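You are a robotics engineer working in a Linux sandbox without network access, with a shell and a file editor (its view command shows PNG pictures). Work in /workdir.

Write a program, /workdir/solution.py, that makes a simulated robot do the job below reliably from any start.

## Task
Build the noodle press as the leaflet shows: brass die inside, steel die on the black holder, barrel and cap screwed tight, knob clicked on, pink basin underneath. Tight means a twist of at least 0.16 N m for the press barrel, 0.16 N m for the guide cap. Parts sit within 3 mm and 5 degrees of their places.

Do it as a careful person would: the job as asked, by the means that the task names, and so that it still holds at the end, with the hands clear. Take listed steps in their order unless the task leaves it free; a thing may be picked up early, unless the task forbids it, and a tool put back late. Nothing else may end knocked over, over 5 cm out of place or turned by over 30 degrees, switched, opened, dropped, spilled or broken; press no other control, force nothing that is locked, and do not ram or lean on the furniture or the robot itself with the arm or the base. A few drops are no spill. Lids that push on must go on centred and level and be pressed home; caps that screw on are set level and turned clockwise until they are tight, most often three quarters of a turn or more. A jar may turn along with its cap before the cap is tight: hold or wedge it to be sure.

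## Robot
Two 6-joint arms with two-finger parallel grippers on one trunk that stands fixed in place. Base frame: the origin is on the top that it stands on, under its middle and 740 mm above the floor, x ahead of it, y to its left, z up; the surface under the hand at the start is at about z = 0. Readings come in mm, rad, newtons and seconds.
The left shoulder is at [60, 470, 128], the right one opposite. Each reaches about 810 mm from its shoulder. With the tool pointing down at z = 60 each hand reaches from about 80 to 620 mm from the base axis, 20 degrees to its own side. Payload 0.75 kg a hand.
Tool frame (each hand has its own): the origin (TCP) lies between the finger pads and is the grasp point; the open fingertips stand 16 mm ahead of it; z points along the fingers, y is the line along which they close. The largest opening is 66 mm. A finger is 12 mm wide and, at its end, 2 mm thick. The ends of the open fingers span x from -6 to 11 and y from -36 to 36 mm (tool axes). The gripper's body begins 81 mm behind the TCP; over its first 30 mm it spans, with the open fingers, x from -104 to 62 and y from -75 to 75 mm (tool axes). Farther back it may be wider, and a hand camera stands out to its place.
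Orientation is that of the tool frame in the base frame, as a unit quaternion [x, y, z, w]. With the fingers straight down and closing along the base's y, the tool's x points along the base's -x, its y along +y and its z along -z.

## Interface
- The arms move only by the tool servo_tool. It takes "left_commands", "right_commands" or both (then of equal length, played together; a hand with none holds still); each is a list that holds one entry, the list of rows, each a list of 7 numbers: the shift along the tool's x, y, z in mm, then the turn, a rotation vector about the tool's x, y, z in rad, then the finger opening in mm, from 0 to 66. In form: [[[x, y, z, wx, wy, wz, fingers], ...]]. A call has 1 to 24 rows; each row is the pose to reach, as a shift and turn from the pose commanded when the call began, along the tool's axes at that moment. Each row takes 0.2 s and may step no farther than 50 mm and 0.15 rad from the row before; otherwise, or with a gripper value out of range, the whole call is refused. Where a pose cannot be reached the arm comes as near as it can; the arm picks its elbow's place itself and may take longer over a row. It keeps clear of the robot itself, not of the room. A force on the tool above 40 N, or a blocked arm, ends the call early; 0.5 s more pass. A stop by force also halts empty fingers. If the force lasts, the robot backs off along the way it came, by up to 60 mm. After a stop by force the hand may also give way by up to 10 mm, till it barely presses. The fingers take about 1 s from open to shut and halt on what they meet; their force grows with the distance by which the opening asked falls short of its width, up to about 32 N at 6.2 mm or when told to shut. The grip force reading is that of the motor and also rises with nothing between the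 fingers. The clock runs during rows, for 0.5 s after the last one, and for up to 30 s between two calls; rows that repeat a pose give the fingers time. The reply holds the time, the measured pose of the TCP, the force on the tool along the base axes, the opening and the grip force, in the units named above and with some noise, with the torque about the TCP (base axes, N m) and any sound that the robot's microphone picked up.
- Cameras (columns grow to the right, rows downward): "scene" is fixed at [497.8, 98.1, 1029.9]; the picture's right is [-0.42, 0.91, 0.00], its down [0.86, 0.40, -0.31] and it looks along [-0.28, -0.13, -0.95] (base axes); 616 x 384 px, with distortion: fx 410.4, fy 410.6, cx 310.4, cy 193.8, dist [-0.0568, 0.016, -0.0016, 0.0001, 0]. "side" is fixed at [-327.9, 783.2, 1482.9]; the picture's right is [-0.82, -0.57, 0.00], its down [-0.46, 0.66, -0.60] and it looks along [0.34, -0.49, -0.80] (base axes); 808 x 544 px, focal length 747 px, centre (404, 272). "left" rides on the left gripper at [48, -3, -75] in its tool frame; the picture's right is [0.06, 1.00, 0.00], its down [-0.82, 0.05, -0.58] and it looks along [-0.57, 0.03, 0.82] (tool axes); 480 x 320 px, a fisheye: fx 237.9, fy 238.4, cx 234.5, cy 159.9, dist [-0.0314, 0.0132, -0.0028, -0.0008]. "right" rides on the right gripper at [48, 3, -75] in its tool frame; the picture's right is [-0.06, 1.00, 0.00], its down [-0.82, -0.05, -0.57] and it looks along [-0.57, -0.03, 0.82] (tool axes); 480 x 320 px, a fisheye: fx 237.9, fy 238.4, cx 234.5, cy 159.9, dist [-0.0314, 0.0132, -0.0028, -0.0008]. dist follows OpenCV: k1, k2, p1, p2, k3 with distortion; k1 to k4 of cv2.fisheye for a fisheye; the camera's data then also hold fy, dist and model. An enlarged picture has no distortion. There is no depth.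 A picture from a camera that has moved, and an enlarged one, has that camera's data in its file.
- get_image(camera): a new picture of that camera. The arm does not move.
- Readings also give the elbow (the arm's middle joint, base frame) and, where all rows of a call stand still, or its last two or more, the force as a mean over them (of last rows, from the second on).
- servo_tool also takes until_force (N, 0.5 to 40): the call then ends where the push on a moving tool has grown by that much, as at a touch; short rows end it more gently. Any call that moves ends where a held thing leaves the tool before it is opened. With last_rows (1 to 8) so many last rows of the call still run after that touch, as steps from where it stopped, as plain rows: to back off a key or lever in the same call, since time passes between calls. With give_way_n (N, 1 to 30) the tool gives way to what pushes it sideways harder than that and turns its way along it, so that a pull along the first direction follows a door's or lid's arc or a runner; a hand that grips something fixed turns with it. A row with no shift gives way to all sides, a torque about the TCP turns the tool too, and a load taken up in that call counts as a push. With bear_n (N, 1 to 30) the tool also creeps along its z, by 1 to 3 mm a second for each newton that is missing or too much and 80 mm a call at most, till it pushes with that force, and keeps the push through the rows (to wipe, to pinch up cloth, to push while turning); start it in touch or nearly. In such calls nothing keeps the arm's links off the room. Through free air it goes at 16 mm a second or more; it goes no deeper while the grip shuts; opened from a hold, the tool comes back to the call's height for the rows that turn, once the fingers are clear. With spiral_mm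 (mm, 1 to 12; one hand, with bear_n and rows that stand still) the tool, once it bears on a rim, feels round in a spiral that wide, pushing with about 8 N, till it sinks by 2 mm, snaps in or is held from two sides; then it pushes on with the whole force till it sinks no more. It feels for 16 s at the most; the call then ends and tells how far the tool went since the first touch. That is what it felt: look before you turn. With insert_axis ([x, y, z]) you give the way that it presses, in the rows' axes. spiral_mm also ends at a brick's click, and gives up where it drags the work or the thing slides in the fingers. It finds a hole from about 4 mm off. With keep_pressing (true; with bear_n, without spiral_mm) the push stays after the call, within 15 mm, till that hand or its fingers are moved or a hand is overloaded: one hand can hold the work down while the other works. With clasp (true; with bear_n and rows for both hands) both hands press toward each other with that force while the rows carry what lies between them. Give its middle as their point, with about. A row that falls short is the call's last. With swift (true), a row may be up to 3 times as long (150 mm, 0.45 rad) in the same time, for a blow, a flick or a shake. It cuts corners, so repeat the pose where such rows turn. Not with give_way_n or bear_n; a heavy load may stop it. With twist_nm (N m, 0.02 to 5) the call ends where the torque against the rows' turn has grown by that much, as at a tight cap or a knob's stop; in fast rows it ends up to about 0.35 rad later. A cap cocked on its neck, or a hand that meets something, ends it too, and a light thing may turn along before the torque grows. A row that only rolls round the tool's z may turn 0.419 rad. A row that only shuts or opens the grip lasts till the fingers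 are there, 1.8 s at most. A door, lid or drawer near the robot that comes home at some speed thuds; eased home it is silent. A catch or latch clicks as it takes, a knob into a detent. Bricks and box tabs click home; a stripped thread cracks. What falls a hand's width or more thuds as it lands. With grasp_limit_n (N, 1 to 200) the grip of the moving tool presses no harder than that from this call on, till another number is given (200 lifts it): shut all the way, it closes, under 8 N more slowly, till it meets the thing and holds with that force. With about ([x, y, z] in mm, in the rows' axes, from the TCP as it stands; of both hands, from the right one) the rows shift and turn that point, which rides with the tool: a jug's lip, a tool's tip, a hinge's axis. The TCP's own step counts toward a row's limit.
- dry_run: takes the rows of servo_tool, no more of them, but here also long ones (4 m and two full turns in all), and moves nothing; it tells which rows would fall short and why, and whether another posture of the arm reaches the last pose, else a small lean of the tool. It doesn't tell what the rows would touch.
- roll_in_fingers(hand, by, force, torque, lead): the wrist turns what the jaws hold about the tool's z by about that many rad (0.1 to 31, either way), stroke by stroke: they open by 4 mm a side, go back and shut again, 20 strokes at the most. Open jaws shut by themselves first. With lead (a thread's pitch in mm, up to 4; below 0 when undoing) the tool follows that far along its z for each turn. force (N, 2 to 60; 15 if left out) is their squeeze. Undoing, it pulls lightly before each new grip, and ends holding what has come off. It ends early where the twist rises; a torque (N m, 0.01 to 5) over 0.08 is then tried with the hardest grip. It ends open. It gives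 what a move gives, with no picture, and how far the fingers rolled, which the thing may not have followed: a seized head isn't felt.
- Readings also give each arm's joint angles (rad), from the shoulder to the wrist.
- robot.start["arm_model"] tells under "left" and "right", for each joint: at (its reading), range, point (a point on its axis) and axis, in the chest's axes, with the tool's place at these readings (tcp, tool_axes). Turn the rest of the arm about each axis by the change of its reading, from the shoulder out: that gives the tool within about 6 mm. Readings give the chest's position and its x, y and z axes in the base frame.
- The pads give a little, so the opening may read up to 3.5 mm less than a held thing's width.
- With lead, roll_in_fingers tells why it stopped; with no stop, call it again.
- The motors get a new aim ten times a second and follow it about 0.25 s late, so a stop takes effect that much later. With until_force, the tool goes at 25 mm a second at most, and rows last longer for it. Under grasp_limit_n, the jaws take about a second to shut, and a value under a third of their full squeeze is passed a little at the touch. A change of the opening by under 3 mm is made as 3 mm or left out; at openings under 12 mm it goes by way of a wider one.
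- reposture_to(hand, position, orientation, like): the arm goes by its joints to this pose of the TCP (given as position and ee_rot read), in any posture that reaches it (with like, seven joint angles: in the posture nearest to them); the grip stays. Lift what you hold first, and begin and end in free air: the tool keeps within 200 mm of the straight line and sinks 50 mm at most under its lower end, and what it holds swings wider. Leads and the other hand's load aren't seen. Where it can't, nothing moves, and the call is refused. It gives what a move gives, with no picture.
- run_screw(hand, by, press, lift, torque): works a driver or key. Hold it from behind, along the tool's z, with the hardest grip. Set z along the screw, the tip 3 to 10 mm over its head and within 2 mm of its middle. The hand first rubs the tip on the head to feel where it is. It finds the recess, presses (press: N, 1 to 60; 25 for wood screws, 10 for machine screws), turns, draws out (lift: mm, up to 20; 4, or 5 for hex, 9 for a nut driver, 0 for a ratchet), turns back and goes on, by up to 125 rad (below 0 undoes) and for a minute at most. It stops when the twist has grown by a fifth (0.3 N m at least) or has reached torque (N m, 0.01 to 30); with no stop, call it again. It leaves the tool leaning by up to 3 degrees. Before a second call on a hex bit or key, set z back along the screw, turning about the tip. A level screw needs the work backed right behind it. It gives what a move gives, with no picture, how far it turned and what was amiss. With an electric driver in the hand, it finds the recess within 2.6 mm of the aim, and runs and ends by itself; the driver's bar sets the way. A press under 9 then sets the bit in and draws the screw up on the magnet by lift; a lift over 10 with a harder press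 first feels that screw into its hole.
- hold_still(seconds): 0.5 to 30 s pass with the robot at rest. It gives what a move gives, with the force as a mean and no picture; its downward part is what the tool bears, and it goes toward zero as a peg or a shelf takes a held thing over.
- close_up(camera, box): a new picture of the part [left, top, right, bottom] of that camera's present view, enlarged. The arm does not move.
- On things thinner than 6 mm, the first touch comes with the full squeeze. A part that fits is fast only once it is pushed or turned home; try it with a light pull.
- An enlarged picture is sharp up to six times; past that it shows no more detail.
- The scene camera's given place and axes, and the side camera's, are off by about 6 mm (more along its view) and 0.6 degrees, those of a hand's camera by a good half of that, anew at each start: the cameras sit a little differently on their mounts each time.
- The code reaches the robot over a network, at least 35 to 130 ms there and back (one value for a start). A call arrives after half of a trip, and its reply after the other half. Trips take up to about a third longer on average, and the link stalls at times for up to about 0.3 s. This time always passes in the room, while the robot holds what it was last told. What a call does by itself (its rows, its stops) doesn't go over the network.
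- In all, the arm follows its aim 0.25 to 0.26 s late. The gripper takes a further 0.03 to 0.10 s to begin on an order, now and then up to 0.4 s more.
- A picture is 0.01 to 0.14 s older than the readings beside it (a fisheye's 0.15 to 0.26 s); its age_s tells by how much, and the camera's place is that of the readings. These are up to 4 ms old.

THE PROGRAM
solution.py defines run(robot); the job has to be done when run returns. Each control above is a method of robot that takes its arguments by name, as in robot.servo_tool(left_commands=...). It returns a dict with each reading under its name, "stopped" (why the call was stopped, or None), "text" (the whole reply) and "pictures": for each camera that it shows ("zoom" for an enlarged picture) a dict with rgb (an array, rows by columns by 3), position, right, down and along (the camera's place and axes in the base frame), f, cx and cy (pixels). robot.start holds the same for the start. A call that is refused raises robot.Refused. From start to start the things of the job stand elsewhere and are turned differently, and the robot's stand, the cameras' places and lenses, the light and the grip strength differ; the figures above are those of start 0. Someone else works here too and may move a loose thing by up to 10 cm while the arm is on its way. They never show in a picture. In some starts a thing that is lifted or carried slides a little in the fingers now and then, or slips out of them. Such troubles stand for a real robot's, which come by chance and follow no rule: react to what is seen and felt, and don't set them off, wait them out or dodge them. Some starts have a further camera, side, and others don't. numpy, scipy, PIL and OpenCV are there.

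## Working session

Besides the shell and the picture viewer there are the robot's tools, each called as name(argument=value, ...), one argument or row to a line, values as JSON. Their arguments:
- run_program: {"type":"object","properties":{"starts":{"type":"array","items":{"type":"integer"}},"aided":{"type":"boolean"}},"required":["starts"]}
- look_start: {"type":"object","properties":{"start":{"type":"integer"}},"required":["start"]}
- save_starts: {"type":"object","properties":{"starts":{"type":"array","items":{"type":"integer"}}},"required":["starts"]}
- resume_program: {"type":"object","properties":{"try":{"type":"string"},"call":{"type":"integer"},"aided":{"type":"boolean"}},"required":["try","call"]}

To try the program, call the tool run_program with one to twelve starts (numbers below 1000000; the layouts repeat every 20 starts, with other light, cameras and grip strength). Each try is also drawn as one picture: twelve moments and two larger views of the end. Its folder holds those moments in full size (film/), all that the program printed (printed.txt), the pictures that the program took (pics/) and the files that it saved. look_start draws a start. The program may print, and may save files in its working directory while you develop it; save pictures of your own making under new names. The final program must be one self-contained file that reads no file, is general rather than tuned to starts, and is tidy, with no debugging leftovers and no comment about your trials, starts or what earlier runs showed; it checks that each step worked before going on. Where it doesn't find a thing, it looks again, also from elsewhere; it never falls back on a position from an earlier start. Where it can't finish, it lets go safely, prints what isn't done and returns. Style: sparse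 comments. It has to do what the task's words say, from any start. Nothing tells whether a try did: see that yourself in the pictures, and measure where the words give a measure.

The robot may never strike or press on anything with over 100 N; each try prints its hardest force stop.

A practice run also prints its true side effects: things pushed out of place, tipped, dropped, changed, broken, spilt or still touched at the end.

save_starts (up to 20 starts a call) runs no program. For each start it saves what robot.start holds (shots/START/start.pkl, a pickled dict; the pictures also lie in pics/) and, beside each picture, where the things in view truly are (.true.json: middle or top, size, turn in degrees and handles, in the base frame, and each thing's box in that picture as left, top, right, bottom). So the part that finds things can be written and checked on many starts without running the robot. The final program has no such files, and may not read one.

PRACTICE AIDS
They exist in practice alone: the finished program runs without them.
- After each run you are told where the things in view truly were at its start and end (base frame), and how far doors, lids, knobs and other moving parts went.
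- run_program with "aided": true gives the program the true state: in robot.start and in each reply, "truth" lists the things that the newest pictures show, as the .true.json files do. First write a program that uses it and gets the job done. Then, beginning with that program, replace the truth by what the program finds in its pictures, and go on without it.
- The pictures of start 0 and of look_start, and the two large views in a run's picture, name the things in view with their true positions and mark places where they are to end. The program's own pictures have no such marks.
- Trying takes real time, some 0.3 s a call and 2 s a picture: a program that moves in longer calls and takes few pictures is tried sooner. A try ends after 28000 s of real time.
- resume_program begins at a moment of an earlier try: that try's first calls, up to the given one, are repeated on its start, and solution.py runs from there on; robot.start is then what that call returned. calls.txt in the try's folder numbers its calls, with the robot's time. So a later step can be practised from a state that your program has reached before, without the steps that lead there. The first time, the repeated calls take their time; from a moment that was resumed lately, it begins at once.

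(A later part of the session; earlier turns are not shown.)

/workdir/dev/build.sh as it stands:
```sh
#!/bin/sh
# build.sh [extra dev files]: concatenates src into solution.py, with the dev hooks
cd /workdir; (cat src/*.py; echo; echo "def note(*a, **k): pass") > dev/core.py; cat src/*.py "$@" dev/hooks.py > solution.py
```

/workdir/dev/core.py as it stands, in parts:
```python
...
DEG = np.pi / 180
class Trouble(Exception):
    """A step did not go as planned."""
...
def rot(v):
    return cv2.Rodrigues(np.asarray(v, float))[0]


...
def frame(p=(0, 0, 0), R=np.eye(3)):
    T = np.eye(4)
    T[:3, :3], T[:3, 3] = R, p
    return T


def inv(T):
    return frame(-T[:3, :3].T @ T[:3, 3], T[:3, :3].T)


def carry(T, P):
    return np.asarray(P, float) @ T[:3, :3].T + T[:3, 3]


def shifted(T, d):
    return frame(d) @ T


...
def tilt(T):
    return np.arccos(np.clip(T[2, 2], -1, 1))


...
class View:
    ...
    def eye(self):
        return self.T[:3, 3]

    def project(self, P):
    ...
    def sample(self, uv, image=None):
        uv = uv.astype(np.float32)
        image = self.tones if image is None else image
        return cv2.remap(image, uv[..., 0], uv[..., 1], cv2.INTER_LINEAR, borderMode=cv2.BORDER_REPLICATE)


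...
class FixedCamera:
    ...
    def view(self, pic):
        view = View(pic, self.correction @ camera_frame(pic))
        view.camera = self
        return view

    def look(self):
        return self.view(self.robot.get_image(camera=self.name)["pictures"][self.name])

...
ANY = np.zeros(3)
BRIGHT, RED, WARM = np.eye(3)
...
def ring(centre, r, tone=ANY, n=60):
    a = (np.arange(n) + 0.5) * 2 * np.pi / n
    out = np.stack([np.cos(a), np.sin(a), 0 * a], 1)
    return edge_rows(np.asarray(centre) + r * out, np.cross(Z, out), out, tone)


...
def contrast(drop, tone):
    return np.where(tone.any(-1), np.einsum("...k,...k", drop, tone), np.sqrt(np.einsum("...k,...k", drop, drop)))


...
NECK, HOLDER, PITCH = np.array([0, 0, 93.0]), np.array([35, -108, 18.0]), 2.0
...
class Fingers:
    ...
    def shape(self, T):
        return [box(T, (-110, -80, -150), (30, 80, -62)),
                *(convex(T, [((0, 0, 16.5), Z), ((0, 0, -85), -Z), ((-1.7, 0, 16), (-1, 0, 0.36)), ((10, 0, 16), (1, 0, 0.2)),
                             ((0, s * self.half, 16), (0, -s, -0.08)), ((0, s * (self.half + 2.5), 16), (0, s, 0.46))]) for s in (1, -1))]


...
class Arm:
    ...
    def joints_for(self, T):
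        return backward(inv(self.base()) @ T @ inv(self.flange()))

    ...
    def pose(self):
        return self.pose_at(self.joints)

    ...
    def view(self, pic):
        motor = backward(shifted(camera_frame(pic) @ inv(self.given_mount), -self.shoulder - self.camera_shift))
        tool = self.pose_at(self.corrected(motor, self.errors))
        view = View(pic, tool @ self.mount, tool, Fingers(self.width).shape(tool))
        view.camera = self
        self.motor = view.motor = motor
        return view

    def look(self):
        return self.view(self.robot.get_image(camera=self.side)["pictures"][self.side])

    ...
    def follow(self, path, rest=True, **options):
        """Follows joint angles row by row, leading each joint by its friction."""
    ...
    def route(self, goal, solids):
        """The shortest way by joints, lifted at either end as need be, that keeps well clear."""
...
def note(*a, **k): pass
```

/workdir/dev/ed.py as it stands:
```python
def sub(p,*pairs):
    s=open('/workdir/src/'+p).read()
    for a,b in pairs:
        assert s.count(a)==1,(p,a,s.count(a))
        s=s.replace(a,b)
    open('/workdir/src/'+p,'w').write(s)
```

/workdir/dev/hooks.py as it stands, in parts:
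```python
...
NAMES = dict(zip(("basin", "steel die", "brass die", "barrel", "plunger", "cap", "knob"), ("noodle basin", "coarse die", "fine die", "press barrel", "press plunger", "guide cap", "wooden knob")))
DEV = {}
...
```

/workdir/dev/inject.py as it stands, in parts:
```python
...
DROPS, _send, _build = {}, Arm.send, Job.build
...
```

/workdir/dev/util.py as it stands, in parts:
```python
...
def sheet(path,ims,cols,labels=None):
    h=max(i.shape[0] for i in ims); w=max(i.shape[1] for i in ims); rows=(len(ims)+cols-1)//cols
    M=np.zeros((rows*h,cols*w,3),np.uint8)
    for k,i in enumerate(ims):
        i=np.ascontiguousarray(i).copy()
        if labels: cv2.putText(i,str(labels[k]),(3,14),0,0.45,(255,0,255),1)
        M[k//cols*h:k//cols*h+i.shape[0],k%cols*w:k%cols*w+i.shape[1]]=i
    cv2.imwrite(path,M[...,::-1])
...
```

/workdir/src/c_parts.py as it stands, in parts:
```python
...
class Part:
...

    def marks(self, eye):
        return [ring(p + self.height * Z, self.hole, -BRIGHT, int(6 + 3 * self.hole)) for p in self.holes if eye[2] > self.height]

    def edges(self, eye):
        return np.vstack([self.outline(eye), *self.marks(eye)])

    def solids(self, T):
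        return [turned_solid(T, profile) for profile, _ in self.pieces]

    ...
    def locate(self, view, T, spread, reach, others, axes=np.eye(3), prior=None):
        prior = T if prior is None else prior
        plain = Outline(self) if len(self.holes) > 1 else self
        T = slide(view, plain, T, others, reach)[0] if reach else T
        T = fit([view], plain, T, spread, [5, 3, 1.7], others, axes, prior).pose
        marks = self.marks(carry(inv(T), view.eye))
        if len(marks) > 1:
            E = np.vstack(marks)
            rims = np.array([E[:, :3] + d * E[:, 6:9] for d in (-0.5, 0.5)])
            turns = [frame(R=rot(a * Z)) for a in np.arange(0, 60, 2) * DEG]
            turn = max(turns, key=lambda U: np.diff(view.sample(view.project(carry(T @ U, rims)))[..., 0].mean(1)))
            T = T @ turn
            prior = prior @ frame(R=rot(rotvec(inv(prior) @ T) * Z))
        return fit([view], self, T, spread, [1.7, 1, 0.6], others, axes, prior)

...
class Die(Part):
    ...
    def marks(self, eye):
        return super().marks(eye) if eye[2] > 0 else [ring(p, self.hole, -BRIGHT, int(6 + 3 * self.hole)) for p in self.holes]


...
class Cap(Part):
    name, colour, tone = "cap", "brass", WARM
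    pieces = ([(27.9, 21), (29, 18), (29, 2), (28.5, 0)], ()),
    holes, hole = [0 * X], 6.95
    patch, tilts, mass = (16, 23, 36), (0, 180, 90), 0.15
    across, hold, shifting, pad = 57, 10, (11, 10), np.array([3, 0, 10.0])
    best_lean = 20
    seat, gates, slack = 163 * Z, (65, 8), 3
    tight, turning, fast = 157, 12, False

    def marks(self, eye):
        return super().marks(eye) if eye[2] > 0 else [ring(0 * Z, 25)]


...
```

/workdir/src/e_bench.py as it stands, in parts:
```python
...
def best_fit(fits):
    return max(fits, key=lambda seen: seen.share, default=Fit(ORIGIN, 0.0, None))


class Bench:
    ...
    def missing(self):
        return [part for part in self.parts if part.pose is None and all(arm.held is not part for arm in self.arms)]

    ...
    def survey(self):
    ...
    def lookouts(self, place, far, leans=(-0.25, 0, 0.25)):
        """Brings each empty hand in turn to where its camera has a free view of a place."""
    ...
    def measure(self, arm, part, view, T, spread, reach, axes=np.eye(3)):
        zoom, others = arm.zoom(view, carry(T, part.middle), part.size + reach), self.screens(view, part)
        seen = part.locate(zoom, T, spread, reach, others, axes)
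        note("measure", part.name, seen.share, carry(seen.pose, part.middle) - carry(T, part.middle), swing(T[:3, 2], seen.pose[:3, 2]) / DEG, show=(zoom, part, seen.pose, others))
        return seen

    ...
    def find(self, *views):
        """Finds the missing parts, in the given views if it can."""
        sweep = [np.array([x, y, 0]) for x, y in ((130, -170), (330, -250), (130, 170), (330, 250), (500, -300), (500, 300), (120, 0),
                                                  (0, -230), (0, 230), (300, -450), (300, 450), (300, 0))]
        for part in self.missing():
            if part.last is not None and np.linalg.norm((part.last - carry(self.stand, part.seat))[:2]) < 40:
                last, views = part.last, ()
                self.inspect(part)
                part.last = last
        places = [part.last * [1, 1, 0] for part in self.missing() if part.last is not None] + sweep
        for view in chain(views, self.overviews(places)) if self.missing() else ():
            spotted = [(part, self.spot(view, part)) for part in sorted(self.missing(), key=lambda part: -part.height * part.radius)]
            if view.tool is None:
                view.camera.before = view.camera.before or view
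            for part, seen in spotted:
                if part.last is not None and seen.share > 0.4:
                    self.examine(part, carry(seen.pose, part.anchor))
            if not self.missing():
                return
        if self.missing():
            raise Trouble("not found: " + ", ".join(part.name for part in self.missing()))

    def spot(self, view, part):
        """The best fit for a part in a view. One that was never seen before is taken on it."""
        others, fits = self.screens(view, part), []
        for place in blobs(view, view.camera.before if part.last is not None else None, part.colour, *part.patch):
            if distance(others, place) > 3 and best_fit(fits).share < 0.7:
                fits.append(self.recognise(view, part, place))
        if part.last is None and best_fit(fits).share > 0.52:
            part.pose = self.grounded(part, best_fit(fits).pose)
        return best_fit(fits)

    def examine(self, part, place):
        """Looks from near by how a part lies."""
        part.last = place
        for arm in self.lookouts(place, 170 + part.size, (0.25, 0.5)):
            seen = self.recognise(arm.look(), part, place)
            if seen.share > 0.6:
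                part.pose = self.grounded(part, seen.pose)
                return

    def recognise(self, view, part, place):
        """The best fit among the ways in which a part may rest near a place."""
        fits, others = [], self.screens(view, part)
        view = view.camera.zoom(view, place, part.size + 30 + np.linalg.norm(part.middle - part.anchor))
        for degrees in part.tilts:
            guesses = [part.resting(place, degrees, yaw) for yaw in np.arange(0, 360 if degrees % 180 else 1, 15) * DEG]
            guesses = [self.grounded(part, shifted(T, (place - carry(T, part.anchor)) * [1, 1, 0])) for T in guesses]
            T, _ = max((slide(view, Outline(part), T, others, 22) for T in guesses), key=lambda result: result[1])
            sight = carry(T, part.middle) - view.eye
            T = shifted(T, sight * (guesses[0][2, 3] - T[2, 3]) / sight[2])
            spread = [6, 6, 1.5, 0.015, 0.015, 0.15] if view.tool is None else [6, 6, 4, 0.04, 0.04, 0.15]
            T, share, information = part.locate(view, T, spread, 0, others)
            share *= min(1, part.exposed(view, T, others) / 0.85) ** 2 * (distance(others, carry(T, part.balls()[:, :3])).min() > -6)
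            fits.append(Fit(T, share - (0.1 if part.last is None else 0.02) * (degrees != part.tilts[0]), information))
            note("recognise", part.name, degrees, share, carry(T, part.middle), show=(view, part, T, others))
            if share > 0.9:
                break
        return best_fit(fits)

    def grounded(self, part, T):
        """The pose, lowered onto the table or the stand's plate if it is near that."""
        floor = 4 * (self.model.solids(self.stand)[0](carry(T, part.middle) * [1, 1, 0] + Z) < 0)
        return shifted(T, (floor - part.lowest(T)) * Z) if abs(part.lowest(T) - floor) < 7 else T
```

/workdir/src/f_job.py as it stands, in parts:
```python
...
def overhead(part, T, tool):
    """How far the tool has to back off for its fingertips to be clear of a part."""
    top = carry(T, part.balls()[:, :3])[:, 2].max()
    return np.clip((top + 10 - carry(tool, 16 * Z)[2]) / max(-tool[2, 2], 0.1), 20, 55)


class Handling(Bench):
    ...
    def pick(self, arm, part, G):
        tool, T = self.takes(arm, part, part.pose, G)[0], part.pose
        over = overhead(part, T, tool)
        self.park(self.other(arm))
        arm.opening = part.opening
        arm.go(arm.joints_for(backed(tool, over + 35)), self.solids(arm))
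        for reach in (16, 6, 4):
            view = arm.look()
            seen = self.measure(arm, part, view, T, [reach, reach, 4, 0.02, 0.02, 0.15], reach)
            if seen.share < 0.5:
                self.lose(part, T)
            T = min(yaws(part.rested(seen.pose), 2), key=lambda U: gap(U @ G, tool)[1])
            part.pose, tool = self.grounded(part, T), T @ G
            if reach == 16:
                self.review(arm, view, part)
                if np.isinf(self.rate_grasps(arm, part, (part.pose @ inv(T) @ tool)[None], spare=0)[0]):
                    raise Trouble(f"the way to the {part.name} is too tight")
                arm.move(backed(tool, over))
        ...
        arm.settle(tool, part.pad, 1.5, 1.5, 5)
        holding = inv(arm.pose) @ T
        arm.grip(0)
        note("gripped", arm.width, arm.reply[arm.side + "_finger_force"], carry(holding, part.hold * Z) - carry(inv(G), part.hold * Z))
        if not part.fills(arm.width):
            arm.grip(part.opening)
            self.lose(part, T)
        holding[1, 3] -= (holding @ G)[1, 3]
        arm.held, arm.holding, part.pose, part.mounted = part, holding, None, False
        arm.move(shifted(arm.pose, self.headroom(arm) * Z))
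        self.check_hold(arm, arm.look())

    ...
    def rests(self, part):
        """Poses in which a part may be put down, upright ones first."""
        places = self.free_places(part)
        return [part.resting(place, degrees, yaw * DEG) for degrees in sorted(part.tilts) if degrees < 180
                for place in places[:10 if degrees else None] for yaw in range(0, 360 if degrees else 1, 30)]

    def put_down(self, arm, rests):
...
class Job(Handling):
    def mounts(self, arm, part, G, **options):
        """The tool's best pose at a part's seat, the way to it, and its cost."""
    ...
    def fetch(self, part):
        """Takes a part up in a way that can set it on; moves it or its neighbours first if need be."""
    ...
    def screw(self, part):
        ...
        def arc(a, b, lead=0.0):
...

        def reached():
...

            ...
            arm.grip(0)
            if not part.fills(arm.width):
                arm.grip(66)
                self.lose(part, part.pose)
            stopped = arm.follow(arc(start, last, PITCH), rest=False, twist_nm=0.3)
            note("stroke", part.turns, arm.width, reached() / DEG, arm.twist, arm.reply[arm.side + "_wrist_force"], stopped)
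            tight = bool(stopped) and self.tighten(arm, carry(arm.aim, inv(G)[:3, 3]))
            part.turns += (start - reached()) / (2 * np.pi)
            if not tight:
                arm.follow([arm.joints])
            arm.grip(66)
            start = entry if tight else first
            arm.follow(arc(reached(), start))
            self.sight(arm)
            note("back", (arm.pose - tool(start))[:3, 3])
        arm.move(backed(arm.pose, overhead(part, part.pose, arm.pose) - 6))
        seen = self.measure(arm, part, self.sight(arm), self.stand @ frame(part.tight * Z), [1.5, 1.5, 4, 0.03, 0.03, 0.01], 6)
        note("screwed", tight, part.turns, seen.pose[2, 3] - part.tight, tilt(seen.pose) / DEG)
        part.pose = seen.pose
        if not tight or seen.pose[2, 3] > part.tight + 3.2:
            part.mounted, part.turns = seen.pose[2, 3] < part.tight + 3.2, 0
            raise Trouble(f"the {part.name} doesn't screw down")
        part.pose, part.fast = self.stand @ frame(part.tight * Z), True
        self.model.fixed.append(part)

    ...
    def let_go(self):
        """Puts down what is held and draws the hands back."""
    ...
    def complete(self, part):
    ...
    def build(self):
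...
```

View /workdir/v/a.png

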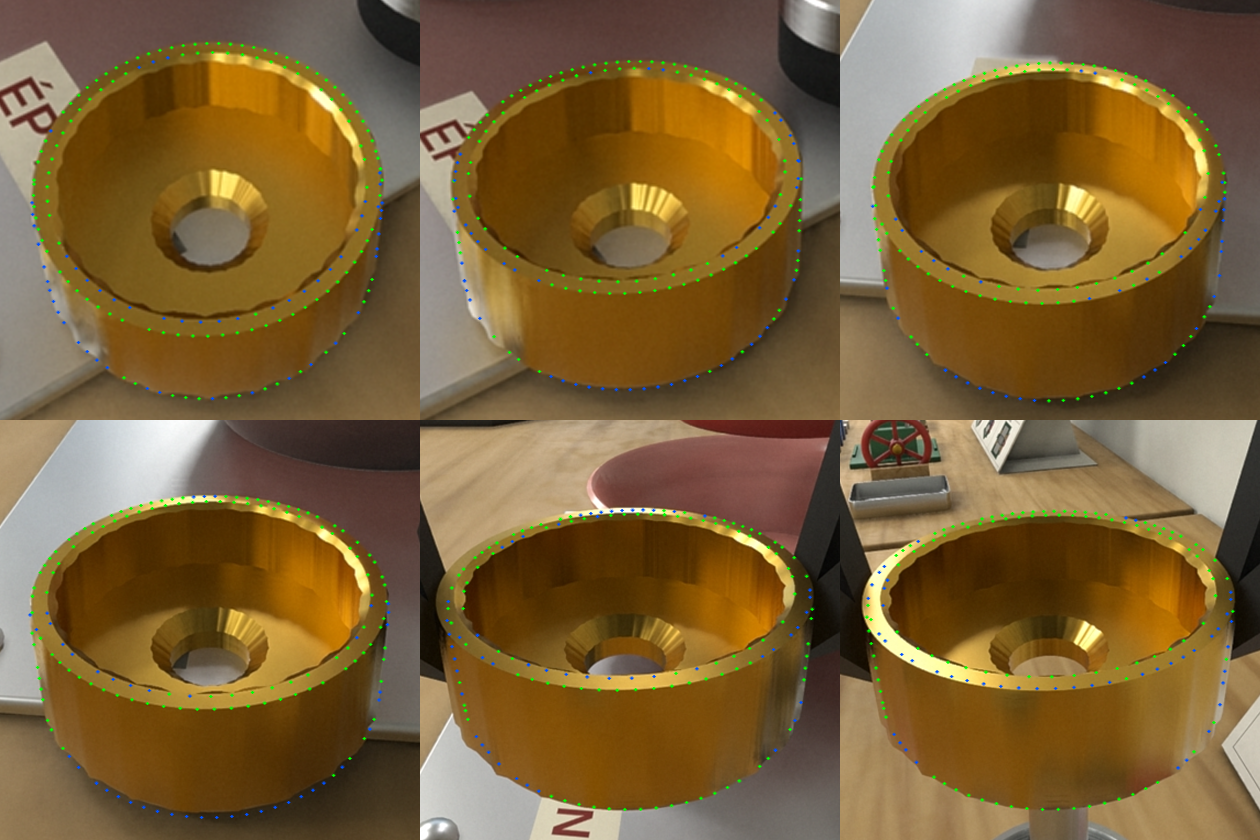

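```bash
cd /workdir && cat > /tmp/e1.py <<'EOF'
import sys; sys.path.insert(0,'dev')
from ed import sub
sub('c_parts.py',
('''    def marks(self, eye):
        return [ring(p + self.height * Z, self.hole, -BRIGHT, int(6 + 3 * self.hole)) for p in self.holes if eye[2] > self.height]
''','''    def marks(self, eye):
        return self.bores(self.height) if eye[2] > self.height else []

    def bores(self, z):
        return [ring(p + z * Z, self.hole, ANY, int(6 + self.hole * (2 + self.hole))) for p in self.holes]
'''),
('''            turn = max(turns, key=lambda U: np.diff(view.sample(view.project(carry(T @ U, rims)))[..., 0].mean(1)))
''','''            turn = max(turns, key=lambda U: contrast(np.subtract(*view.sample(view.project(carry(T @ U, rims)))), ANY).mean())
'''),
('''        return super().marks(eye) if eye[2] > 0 else [ring(p, self.hole, -BRIGHT, int(6 + 3 * self.hole)) for p in self.holes]
''','''        return super().marks(eye) if eye[2] > 0 else self.bores(0)
'''),
('''(29, 2), (28.5, 0)], ()),''','''(29, 2), (28.5, 0)], (3,)),'''),
('''[ring(0 * Z, 25)]''','''[ring(0 * Z, 25.8)]'''),
)
sub('e_bench.py',
('''            for part, seen in spotted:
                if part.last is not None and seen.share > 0.4:
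                    self.examine(part, carry(seen.pose, part.anchor))
''','''            for part, seen in spotted:
                if part.last is not None and seen.share > (0.15 if view.tool is None else 0.3):
                    self.examine(part, carry(seen.pose, part.anchor))
'''),
('''                fits.append(self.recognise(view, part, place))
''','''                fits.append(self.recognise(view, part, place, part.tilts, 0.015 if view.tool is None else 0.04))
'''),
('''        """Looks from near by how a part lies."""
        part.last = place
        for arm in self.lookouts(place, 170 + part.size, (0.25, 0.5)):
            seen = self.recognise(arm.look(), part, place)
            if seen.share > 0.6:
                part.pose = self.grounded(part, seen.pose)
                return

    def recognise(self, view, part, place):
        """The best fit among the ways in which a part may rest near a place."""
''','''        """Looks from near by how a part lies; it may lean on something."""
        fits, tilts = [], [*part.tilts, *(degrees for degrees in range(20, 180, 23) if min(abs(degrees - np.array(part.tilts))) > 12)]
        for arm in self.lookouts(place, 170 + part.size, (0.25, 0.5)):
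            fits.append(self.recognise(arm.look(), part, place, tilts, 0.12))
            if fits[-1].share > 0.75:
                break
        if best_fit(fits).share > 0.55:
            part.pose = self.grounded(part, best_fit(fits).pose)

    def recognise(self, view, part, place, tilts, wobble):
        """The best fit for a part near a place, at any of some tilts."""
'''),
('''        for degrees in part.tilts:
            guesses =''','''        for degrees in tilts:
            guesses ='''),
('''            spread = [6, 6, 1.5, 0.015, 0.015, 0.15] if view.tool is None else [6, 6, 4, 0.04, 0.04, 0.15]
            T, share, information = part.locate(view, T, spread, 0, others)
''','''            T, share, information = part.locate(view, T, [6, 6, 1.5 if view.tool is None else 5, wobble, wobble, 0.15], 0, others)
'''),
('''(degrees != part.tilts[0]), information))''','''(degrees != tilts[0]) - 0.03 * (degrees not in part.tilts), information))'''),
)
sub('f_job.py',
('''            seen = self.measure(arm, part, view, T, [reach, reach, 4, 0.02, 0.02, 0.15], reach)
''','''            seen = self.measure(arm, part, view, T, [reach, reach, 4, wobble, wobble, 0.15], reach)
'''),
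('''        over = overhead(part, T, tool)
''','''        over, wobble = overhead(part, T, tool), 0.02 if part.last is None else 0.05
'''),
('''            if not tight:
                arm.follow([arm.joints])
''','''            if not tight:
                arm.follow([arm.joints])
            elif part.turns < 0.7:
                arm.follow(arc(reached(), start, PITCH))
'''),
('''        part.pose = seen.pose
        if not tight or seen.pose[2, 3] > part.tight + 3.2:
            part.mounted, part.turns = seen.pose[2, 3] < part.tight + 3.2, 0
            raise Trouble(f"the {part.name} doesn't screw down")
''','''        low = tight and part.turns > 2.4 or seen.pose[2, 3] < part.tight + 3.2
        if not (tight and low):
            part.pose, part.mounted, part.turns = seen.pose, low or tight and part.turns > 0.7, part.turns * tight
            raise Trouble(f"the {part.name} doesn't screw down")
'''),
('''        arm.held, arm.holding, part.pose, part.mounted = part, holding, None, False
''','''        arm.held, arm.holding, part.pose, part.mounted, part.turns = part, holding, None, False, 0.0
'''))
EOF
python /tmp/e1.py
cat > dev/x10.py <<'EOF'

# dev only: drop parts on the way to the press, then find and fetch them again
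def _true(part):
    for cam in ("scene", "left", "right"):
        for t in DEV["robot"].get_image(camera=cam).get("truth", []):
            if t["name"] == NAMES[part.name]: return t
def _drill(self):
    r = np.random.default_rng(int(DEV["robot"].start["pictures"]["scene"]["rgb"].sum()))
    self.survey(); self.find(); DROPS.clear()
    self.complete(self.parts[0])
    pool = list(self.parts[1:])
    if r.random() < 0.6: self.complete(pool.pop(0))
    for part in [pool[i] for i in r.permutation(len(pool))]:
        arm, story = None, []
        for round_ in range(3):
            for attempt in range(5):
                try:
                    self.let_go()
                    if self.missing(): self.find(*(a.look() for a in self.arms if not a.parked))
                    t = _true(part) if round_ else None
                    if t: note("FOUND", part.name, carry(part.pose, part.middle), tilt(part.pose) / DEG, t["centre"], t["tilt"]); story.append(f"e{np.linalg.norm(carry(part.pose, part.middle) - t['centre']):.0f}/{tilt(part.pose) / DEG - t['tilt']:.0f}")
                    arm = self.fetch(part); break
                except Trouble as e:
                    note("TROUBLE", e); story.append(f"{len(DEV['robot'].log)}:" + str(e).replace("the " + part.name, "")[:22]); arm = None
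                    if "not found" in str(e) or "no way to bring" in str(e): break
                    for a in self.arms:
                        if not a.parked and not self.missing(): a.snags.append(a.joints)
            if arm is None:
                story.append("FAIL"); t = _true(part)
                if part.pose is None: part.pose = frame(np.array(t["centre"] if t else [0, 2000, 0])) @ frame(R=rot((t["tilt"] if t else 0) * DEG * Y)) @ frame(-part.middle)
                break
            try:
                if round_ == 2: self.put_down(arm, self.rests(part)); story.append("OK"); break
                tool, way, cost = self.mounts(arm, part, inv(arm.holding), spare=0)
                path = arm.route(arm.joints_for(shifted(tool, way[0])), self.solids(arm))
                DROPS[part.name] = int(r.integers(3, max(4, len(path) - 2)))
                arm.follow(path)
            except Trouble as e:
                DROPS.clear(); DEV["robot"].hold_still(seconds=3); t = _true(part); note("TROUBLE", e, t and t["centre"], t and t["tilt"])
                story.append(f"| {len(DEV['robot'].log)} z{part.last[2] if part.last is not None else 0:.0f}>" + (f"({t['centre'][0] - self.stand[0, 3]:.0f},{t['centre'][1] - self.stand[1, 3]:.0f},{t['centre'][2]:.0f})t{t['tilt']}" if t else "?"))
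        print(part.name, *story)
        for a in self.arms: a.snags.clear()
Job.build = _drill
EOF
sh dev/build.sh dev/inject.py dev/x10.py
```

```text
(no output)
```

run_program(
  starts=[140,142,143,145],
  aided=true,
)

```text
start 140: the program ran to its end; ended at 943 s after 649 calls; force stops 0; side effects: none; picture: runs/041_start140/film.png
truly, at the start (base frame, mm): noodle basin middle [194.0, 246.0, 24.0], turned -32.0 degrees; fine die middle [108.0, -89.0, 8.0], turned -36.0 degrees; coarse die middle [309.0, -384.0, 8.0], turned 93.0 degrees; press plunger middle [37.0, -164.0, 63.0], turned 88.0 degrees; press barrel middle [363.0, 224.0, 27.0], turned 172.0 degrees; guide cap middle [256.0, -160.0, 11.0], turned 75.0 degrees; wooden knob middle [528.0, -245.0, 18.0], turned 95.0 degrees; leaflet middle [561.0, 34.0, 133.0], turned -95.0 degrees
truly, at the end (base frame, mm): noodle basin middle [315.0, 60.0, 28.0], turned -36.0 degrees; fine die middle [314.0, -244.0, 8.0], turned -10.0 degrees; coarse die middle [353.0, -47.0, 21.0], turned 160.0 degrees; press plunger middle [102.0, -246.0, 14.0], turned 5.0 degrees; press barrel middle [388.0, 191.0, 43.0], turned 87.0 degrees; guide cap middle [239.0, 316.0, 11.0], turned -99.0 degrees; wooden knob middle [152.0, 261.0, 18.0], turned 179.0 degrees
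cap | 175 z96>(-46,-202,11)t0 e4/1 | 199 z206>(-147,-135,11)t0 e3/2 OK
barrel | 254 z174>(67,128,43)t0 407:not found: barrel FAIL
brass die | 426 z133>(-162,-73,8)t180 e5/-1 | 476 z79>(-97,-305,8)t0 e7/1 OK
plunger | 524 z145>(-219,-309,14)t98 e5/-1 565:no way to bring  to it FAIL
knob | 585 z273>(76,-232,19)t65 e8/0 | 615 z93>(111,-146,22)t161 e14/-138 OK
Not done: brass die, barrel, plunger, cap, knob

start 142: the program ran to its end; ended at 1202 s after 796 calls; force stops 0; side effects: np cap was dropped, not set down; np plunger was dropped, not set down; np fine was dropped, not set down; picture: runs/041_start142/film.png
truly, at the start (base frame, mm): noodle basin middle [166.0, 277.0, 24.0], turned 54.0 degrees; fine die middle [237.0, -256.0, 8.0], turned -46.0 degrees; coarse die middle [195.0, -329.0, 8.0], turned 96.0 degrees; press plunger middle [395.0, -408.0, 63.0], turned -138.0 degrees; press barrel middle [355.0, 160.0, 27.0], turned -172.0 degrees; guide cap middle [361.0, -208.0, 11.0], turned -104.0 degrees; wooden knob middle [186.0, -160.0, 18.0], turned 131.0 degrees; leaflet middle [531.0, 10.0, 133.0], turned -90.0 degrees
truly, at the end (base frame, mm): noodle basin middle [259.0, 10.0, 28.0], turned 57.0 degrees; fine die middle [275.0, 32.0, 17.0], turned 160.0 degrees; coarse die middle [135.0, -280.0, 8.0], turned 100.0 degrees; press plunger middle [280.0, -357.0, 14.0], turned 141.0 degrees; press barrel middle [274.0, 168.0, 28.0], turned 71.0 degrees; guide cap middle [233.0, 260.0, 11.0], turned 139.0 degrees; wooden knob middle [239.0, -240.0, 18.0], turned -146.0 degrees
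plunger | 126 z205>(48,-293,14)t98 e4/-1 | 202 z182>(7,-369,14)t98 e5/-1 288:no way to bring  to it FAIL
brass die | 309 z166>(2,20,17)t180 360:not found: brass die FAIL
knob | 379 z178>(-129,-109,18)t180 e6/-1 | 432 z121>(-62,-187,19)t65 e7/0 OK
steel die | 480 z58>(-58,-198,8)t0 e7/1 | 511 z56>(-50,-189,8)t0 e6/1 OK
barrel | 560 z208>(-19,120,28)t93 698:not found: barrel FAIL
cap | 717 z210>(-100,120,11)t0 e6/1 | 745 z151>(-186,145,11)t180 e8/-0 OK
Not done: steel die, brass die, barrel, plunger, cap, knob

start 143: the program ran to its end; ended at 1085 s after 734 calls; force stops 0; side effects: np barrel was dropped, not set down; np plunger was dropped, not set down; picture: runs/041_start143/film.png
truly, at the start (base frame, mm): noodle basin middle [257.0, 274.0, 24.0], turned -112.0 degrees; fine die middle [447.0, -363.0, 8.0], turned -8.0 degrees; coarse die middle [202.0, -220.0, 8.0], turned 125.0 degrees; press plunger middle [529.0, -301.0, 63.0], turned -102.0 degrees; press barrel middle [532.0, 310.0, 27.0], turned 44.0 degrees; guide cap middle [451.0, -181.0, 11.0], turned -101.0 degrees; wooden knob middle [286.0, -318.0, 18.0], turned -149.0 degrees; leaflet middle [613.0, 20.0, 133.0], turned -89.0 degrees
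truly, at the end (base frame, mm): noodle basin middle [367.0, 11.0, 28.0], turned -139.0 degrees; fine die middle [80.0, 9.0, 21.0], turned 69.0 degrees; coarse die middle [403.0, -98.0, 21.0], turned 120.0 degrees; press plunger middle [463.0, -108.0, 16.0], turned 57.0 degrees; press barrel middle [681.0, 585.0, 28.0], turned -28.0 degrees; guide cap middle [239.0, 256.0, 11.0], turned 10.0 degrees; wooden knob middle [239.0, -244.0, 18.0], turned -9.0 degrees
66 the basin is not where it should be
knob | 181 z140>(-49,-300,18)t0 e4/0 | 209 z212>(-32,-268,19)t65 e5/-1 OK
plunger | 259 z229>(95,-121,16)t96 e761/-3 276: is not where it shoul 420:not found: plunger FAIL
cap | 442 z137>(57,-186,11)t0 e2/1 | 470 z197>(55,-64,34)t90 e4/-0 507:the way to  is too tig e5/0 OK
barrel | 550 z289>(262,286,28)t93 e8/-0 | 592 z284>(313,572,28)t93 e11/-1 615:no way to bring  to it FAIL
brass die | 634 z109>(61,-306,8)t180 e4/-1 | 686 z136>(-288,-4,21)t90 e6/-8 732:no way to bring  to it FAIL
Not done: brass die, barrel, plunger, cap, knob

start 145: the program ran to its end; ended at 857 s after 644 calls; force stops 0; side effects: np plunger was dropped, not set down; np fine was dropped, not set down; np cap was dropped, not set down; picture: runs/041_start145/film.png
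truly, at the start (base frame, mm): noodle basin middle [1.0, 266.0, 24.0], turned -147.0 degrees; fine die middle [173.0, -392.0, 8.0], turned -178.0 degrees; coarse die middle [107.0, -188.0, 8.0], turned 178.0 degrees; press plunger middle [350.0, -274.0, 63.0], turned -6.0 degrees; press barrel middle [300.0, 342.0, 27.0], turned 145.0 degrees; guide cap middle [217.0, -282.0, 11.0], turned 105.0 degrees; wooden knob middle [126.0, -314.0, 18.0], turned -72.0 degrees; leaflet middle [479.0, 91.0, 133.0], turned -90.0 degrees
truly, at the end (base frame, mm): noodle basin middle [207.0, 30.0, 28.0], turned -78.0 degrees; fine die middle [317.0, -342.0, 8.0], turned -50.0 degrees; coarse die middle [252.0, -97.0, 21.0], turned 122.0 degrees; press plunger middle [179.0, -335.0, 14.0], turned -7.0 degrees; press barrel middle [238.0, 280.0, 28.0], turned 90.0 degrees; guide cap middle [319.0, -160.0, 11.0], turned -2.0 degrees; wooden knob middle [259.0, -247.0, 18.0], turned 122.0 degrees
121 the basin doesn't sit right
barrel | 214 z83>(79,332,28)t93 e4/-1 | 240 z115>(-6,130,28)t93 e2/0 OK
cap | 289 z240>(24,-121,27)t29 348:not found: cap FAIL
plunger | 368 z231>(-54,-292,14)t98 e6/-0 391:the right arm was stop e4/0 402:the right arm was stop e4/0 413:the right arm was stop e4/0 424:the right arm was stop e4/0 434:the right arm was stop FAIL
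knob | 456 z200>(202,-165,18)t180 e6/-0 | 507 z140>(104,-145,22)t165 e4/-0 OK
brass die | 582 z165>(20,-356,8)t0 e5/1 | 607 z139>(55,-222,8)t0 e4/1 OK
Not done: brass die, barrel, plunger, cap, knob
```

```bash
cd /workdir && f(){ awk -v a=$2 -v b=$3 '$1>=a && $1<=b && $2=="recognise"' runs/041_start$1/log.txt | awk '{s=$(NF-4); gsub(/[\[\]]/,""); k=$1; for(i=1;i<=NF;i++) if($i ~ /^0\.[0-9][0-9]$/ || $i=="1.00"){sh=$i; d=$(i-1); p=$(i+1)" "$(i+2); break}; if(!(k in m)||sh>m[k]){m[k]=sh; t[k]=d" "sh" "p" "$NF}; n[k]++} END{for(k in m) print k, n[k], t[k]}' | sort -n | awk '$4>0.3' | head -${4:-14}; echo; }; f 140 254 407; f 142 560 698; f 142 309 360; f 145 289 348; f 143 259 420
```

```text
258 3 93 0.35 508.27 -561.58 #127
268 3 93 0.33 402.6 -19.79 #145
270 3 93 0.33 289.42 646.4 #151
287 3 180 0.36 367.59 151. #192
289 3 180 0.33 60.28 -166.67 #198
292 9 135 0.39 395.69 136.24 #206
302 3 0 0.33 243.59 -73.45 #221
309 9 93 0.34 265.25 -65.27 #235
316 3 180 0.32 156.51 -353.87 #255
318 3 180 0.39 376.56 141.48 #261
321 9 66 0.41 399.84 139.16 #267
325 3 0 0.32 244.23 138.47 #275
326 3 180 0.53 580.85 -452.06 #279
328 3 93 0.39 135.33 -206.78 #283

568 3 93 0.74 259.21 133.51 #254
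571 9 93 0.53 261.67 134.74 #257
574 3 93 0.85 260. 134.87 #266
577 9 93 0.49 261.3 134.13 #269
581 3 93 0.42 261.01 129.97 #281
587 9 93 0.51 261.46 134.46 #293
593 3 93 0.49 -181.09 -227.64 #308
609 3 93 0.41 -145.95 185.36 #341
634 3 0 0.47 119.66 252.94 #381
652 3 180 0.36 207.03 -106.95 #418
653 3 93 0.53 -156.66 -349.85 #419
660 3 93 0.50 256.43 137.26 #425
661 3 93 0.38 -161.96 240.7 #428
668 9 93 0.50 261.86 134.67 #443

324 3 90 0.33 117.64 221.58 #158

322 3 0 0.35 492.82 563.93 #157

267 2 98 0.41 444.53 -91.23 #142
268 2 98 0.46 389.57 653.77 #144
271 8 98 0.63 381.56 648.88 #146
278 2 98 0.40 366.31 654.09 #155
279 2 0 0.45 395.65 654.8 #156
281 2 0 0.34 444.92 655.24 #160
284 2 98 0.40 605.28 648.65 #163
287 2 0 0.34 446.31 -102.96 #168
288 2 98 0.48 480.24 664.35 #171
291 8 66 0.54 589.26 647.21 #176
300 8 43 0.52 414.71 -134.56 #191
312 2 0 0.32 290.59 53.51 #206
313 2 98 0.42 420.29 -52.14 #209
316 8 135 0.50 438.88 -81.07 #216
```

```bash
cd /workdir && python - <<'EOF'
import sys; sys.path.insert(0,'dev')
from util import *
L=[(140,192),(140,206),(140,267),(142,266),(142,257),(142,293),(143,142),(143,146),(143,191),(143,216),(143,168),(142,254)]
ims=[cv2.imread(f'runs/041_start{s}/o{n:04d}.jpg')[...,::-1] for s,n in L]; w=320
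sheet('v/a.png',[cv2.resize(i,(w*i.shape[1]//max(i.shape[:2]),w*i.shape[0]//max(i.shape[:2])),interpolation=cv2.INTER_AREA) for i in ims],4,L)
EOF
```

```text
(no output)
```

View /workdir/v/a.png

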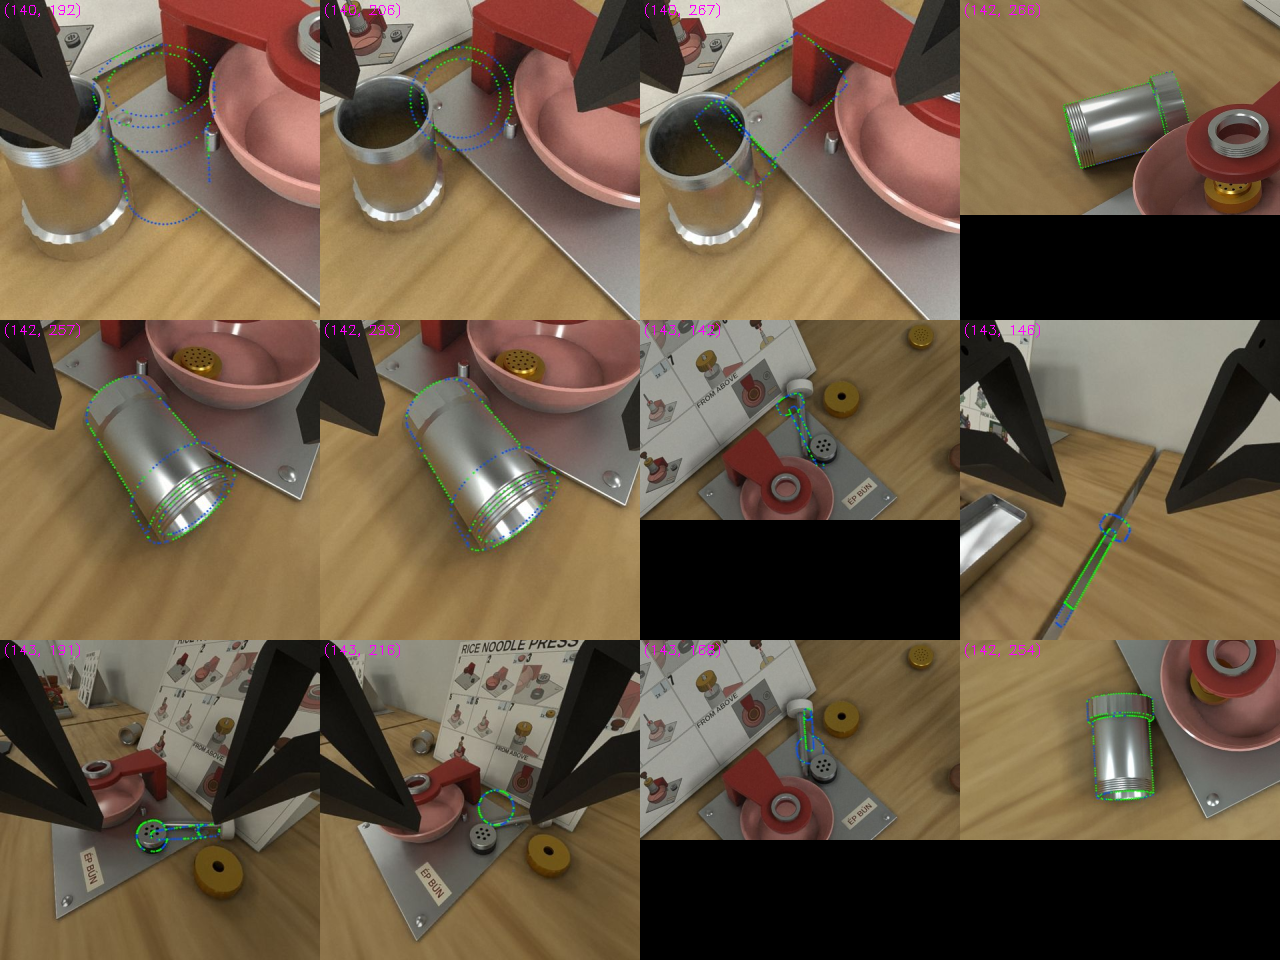

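```bash
cd /workdir && wc -l src/*.py dev/hooks.py dev/inject.py dev/x10.py && cat dev/build.sh
```

```text
  134 src/a_geom.py
  303 src/b_view.py
   85 src/c_models.py
  205 src/c_parts.py
  389 src/d_arm.py
  262 src/e_bench.py
  493 src/f_job.py
   48 dev/hooks.py
   24 dev/inject.py
   43 dev/x10.py
 1986 total
#!/bin/sh
# build.sh [extra dev files]: concatenates src into solution.py, with the dev hooks
cd /workdir; (cat src/*.py; echo; echo "def note(*a, **k): pass") > dev/core.py; cat src/*.py "$@" dev/hooks.py > solution.py
```

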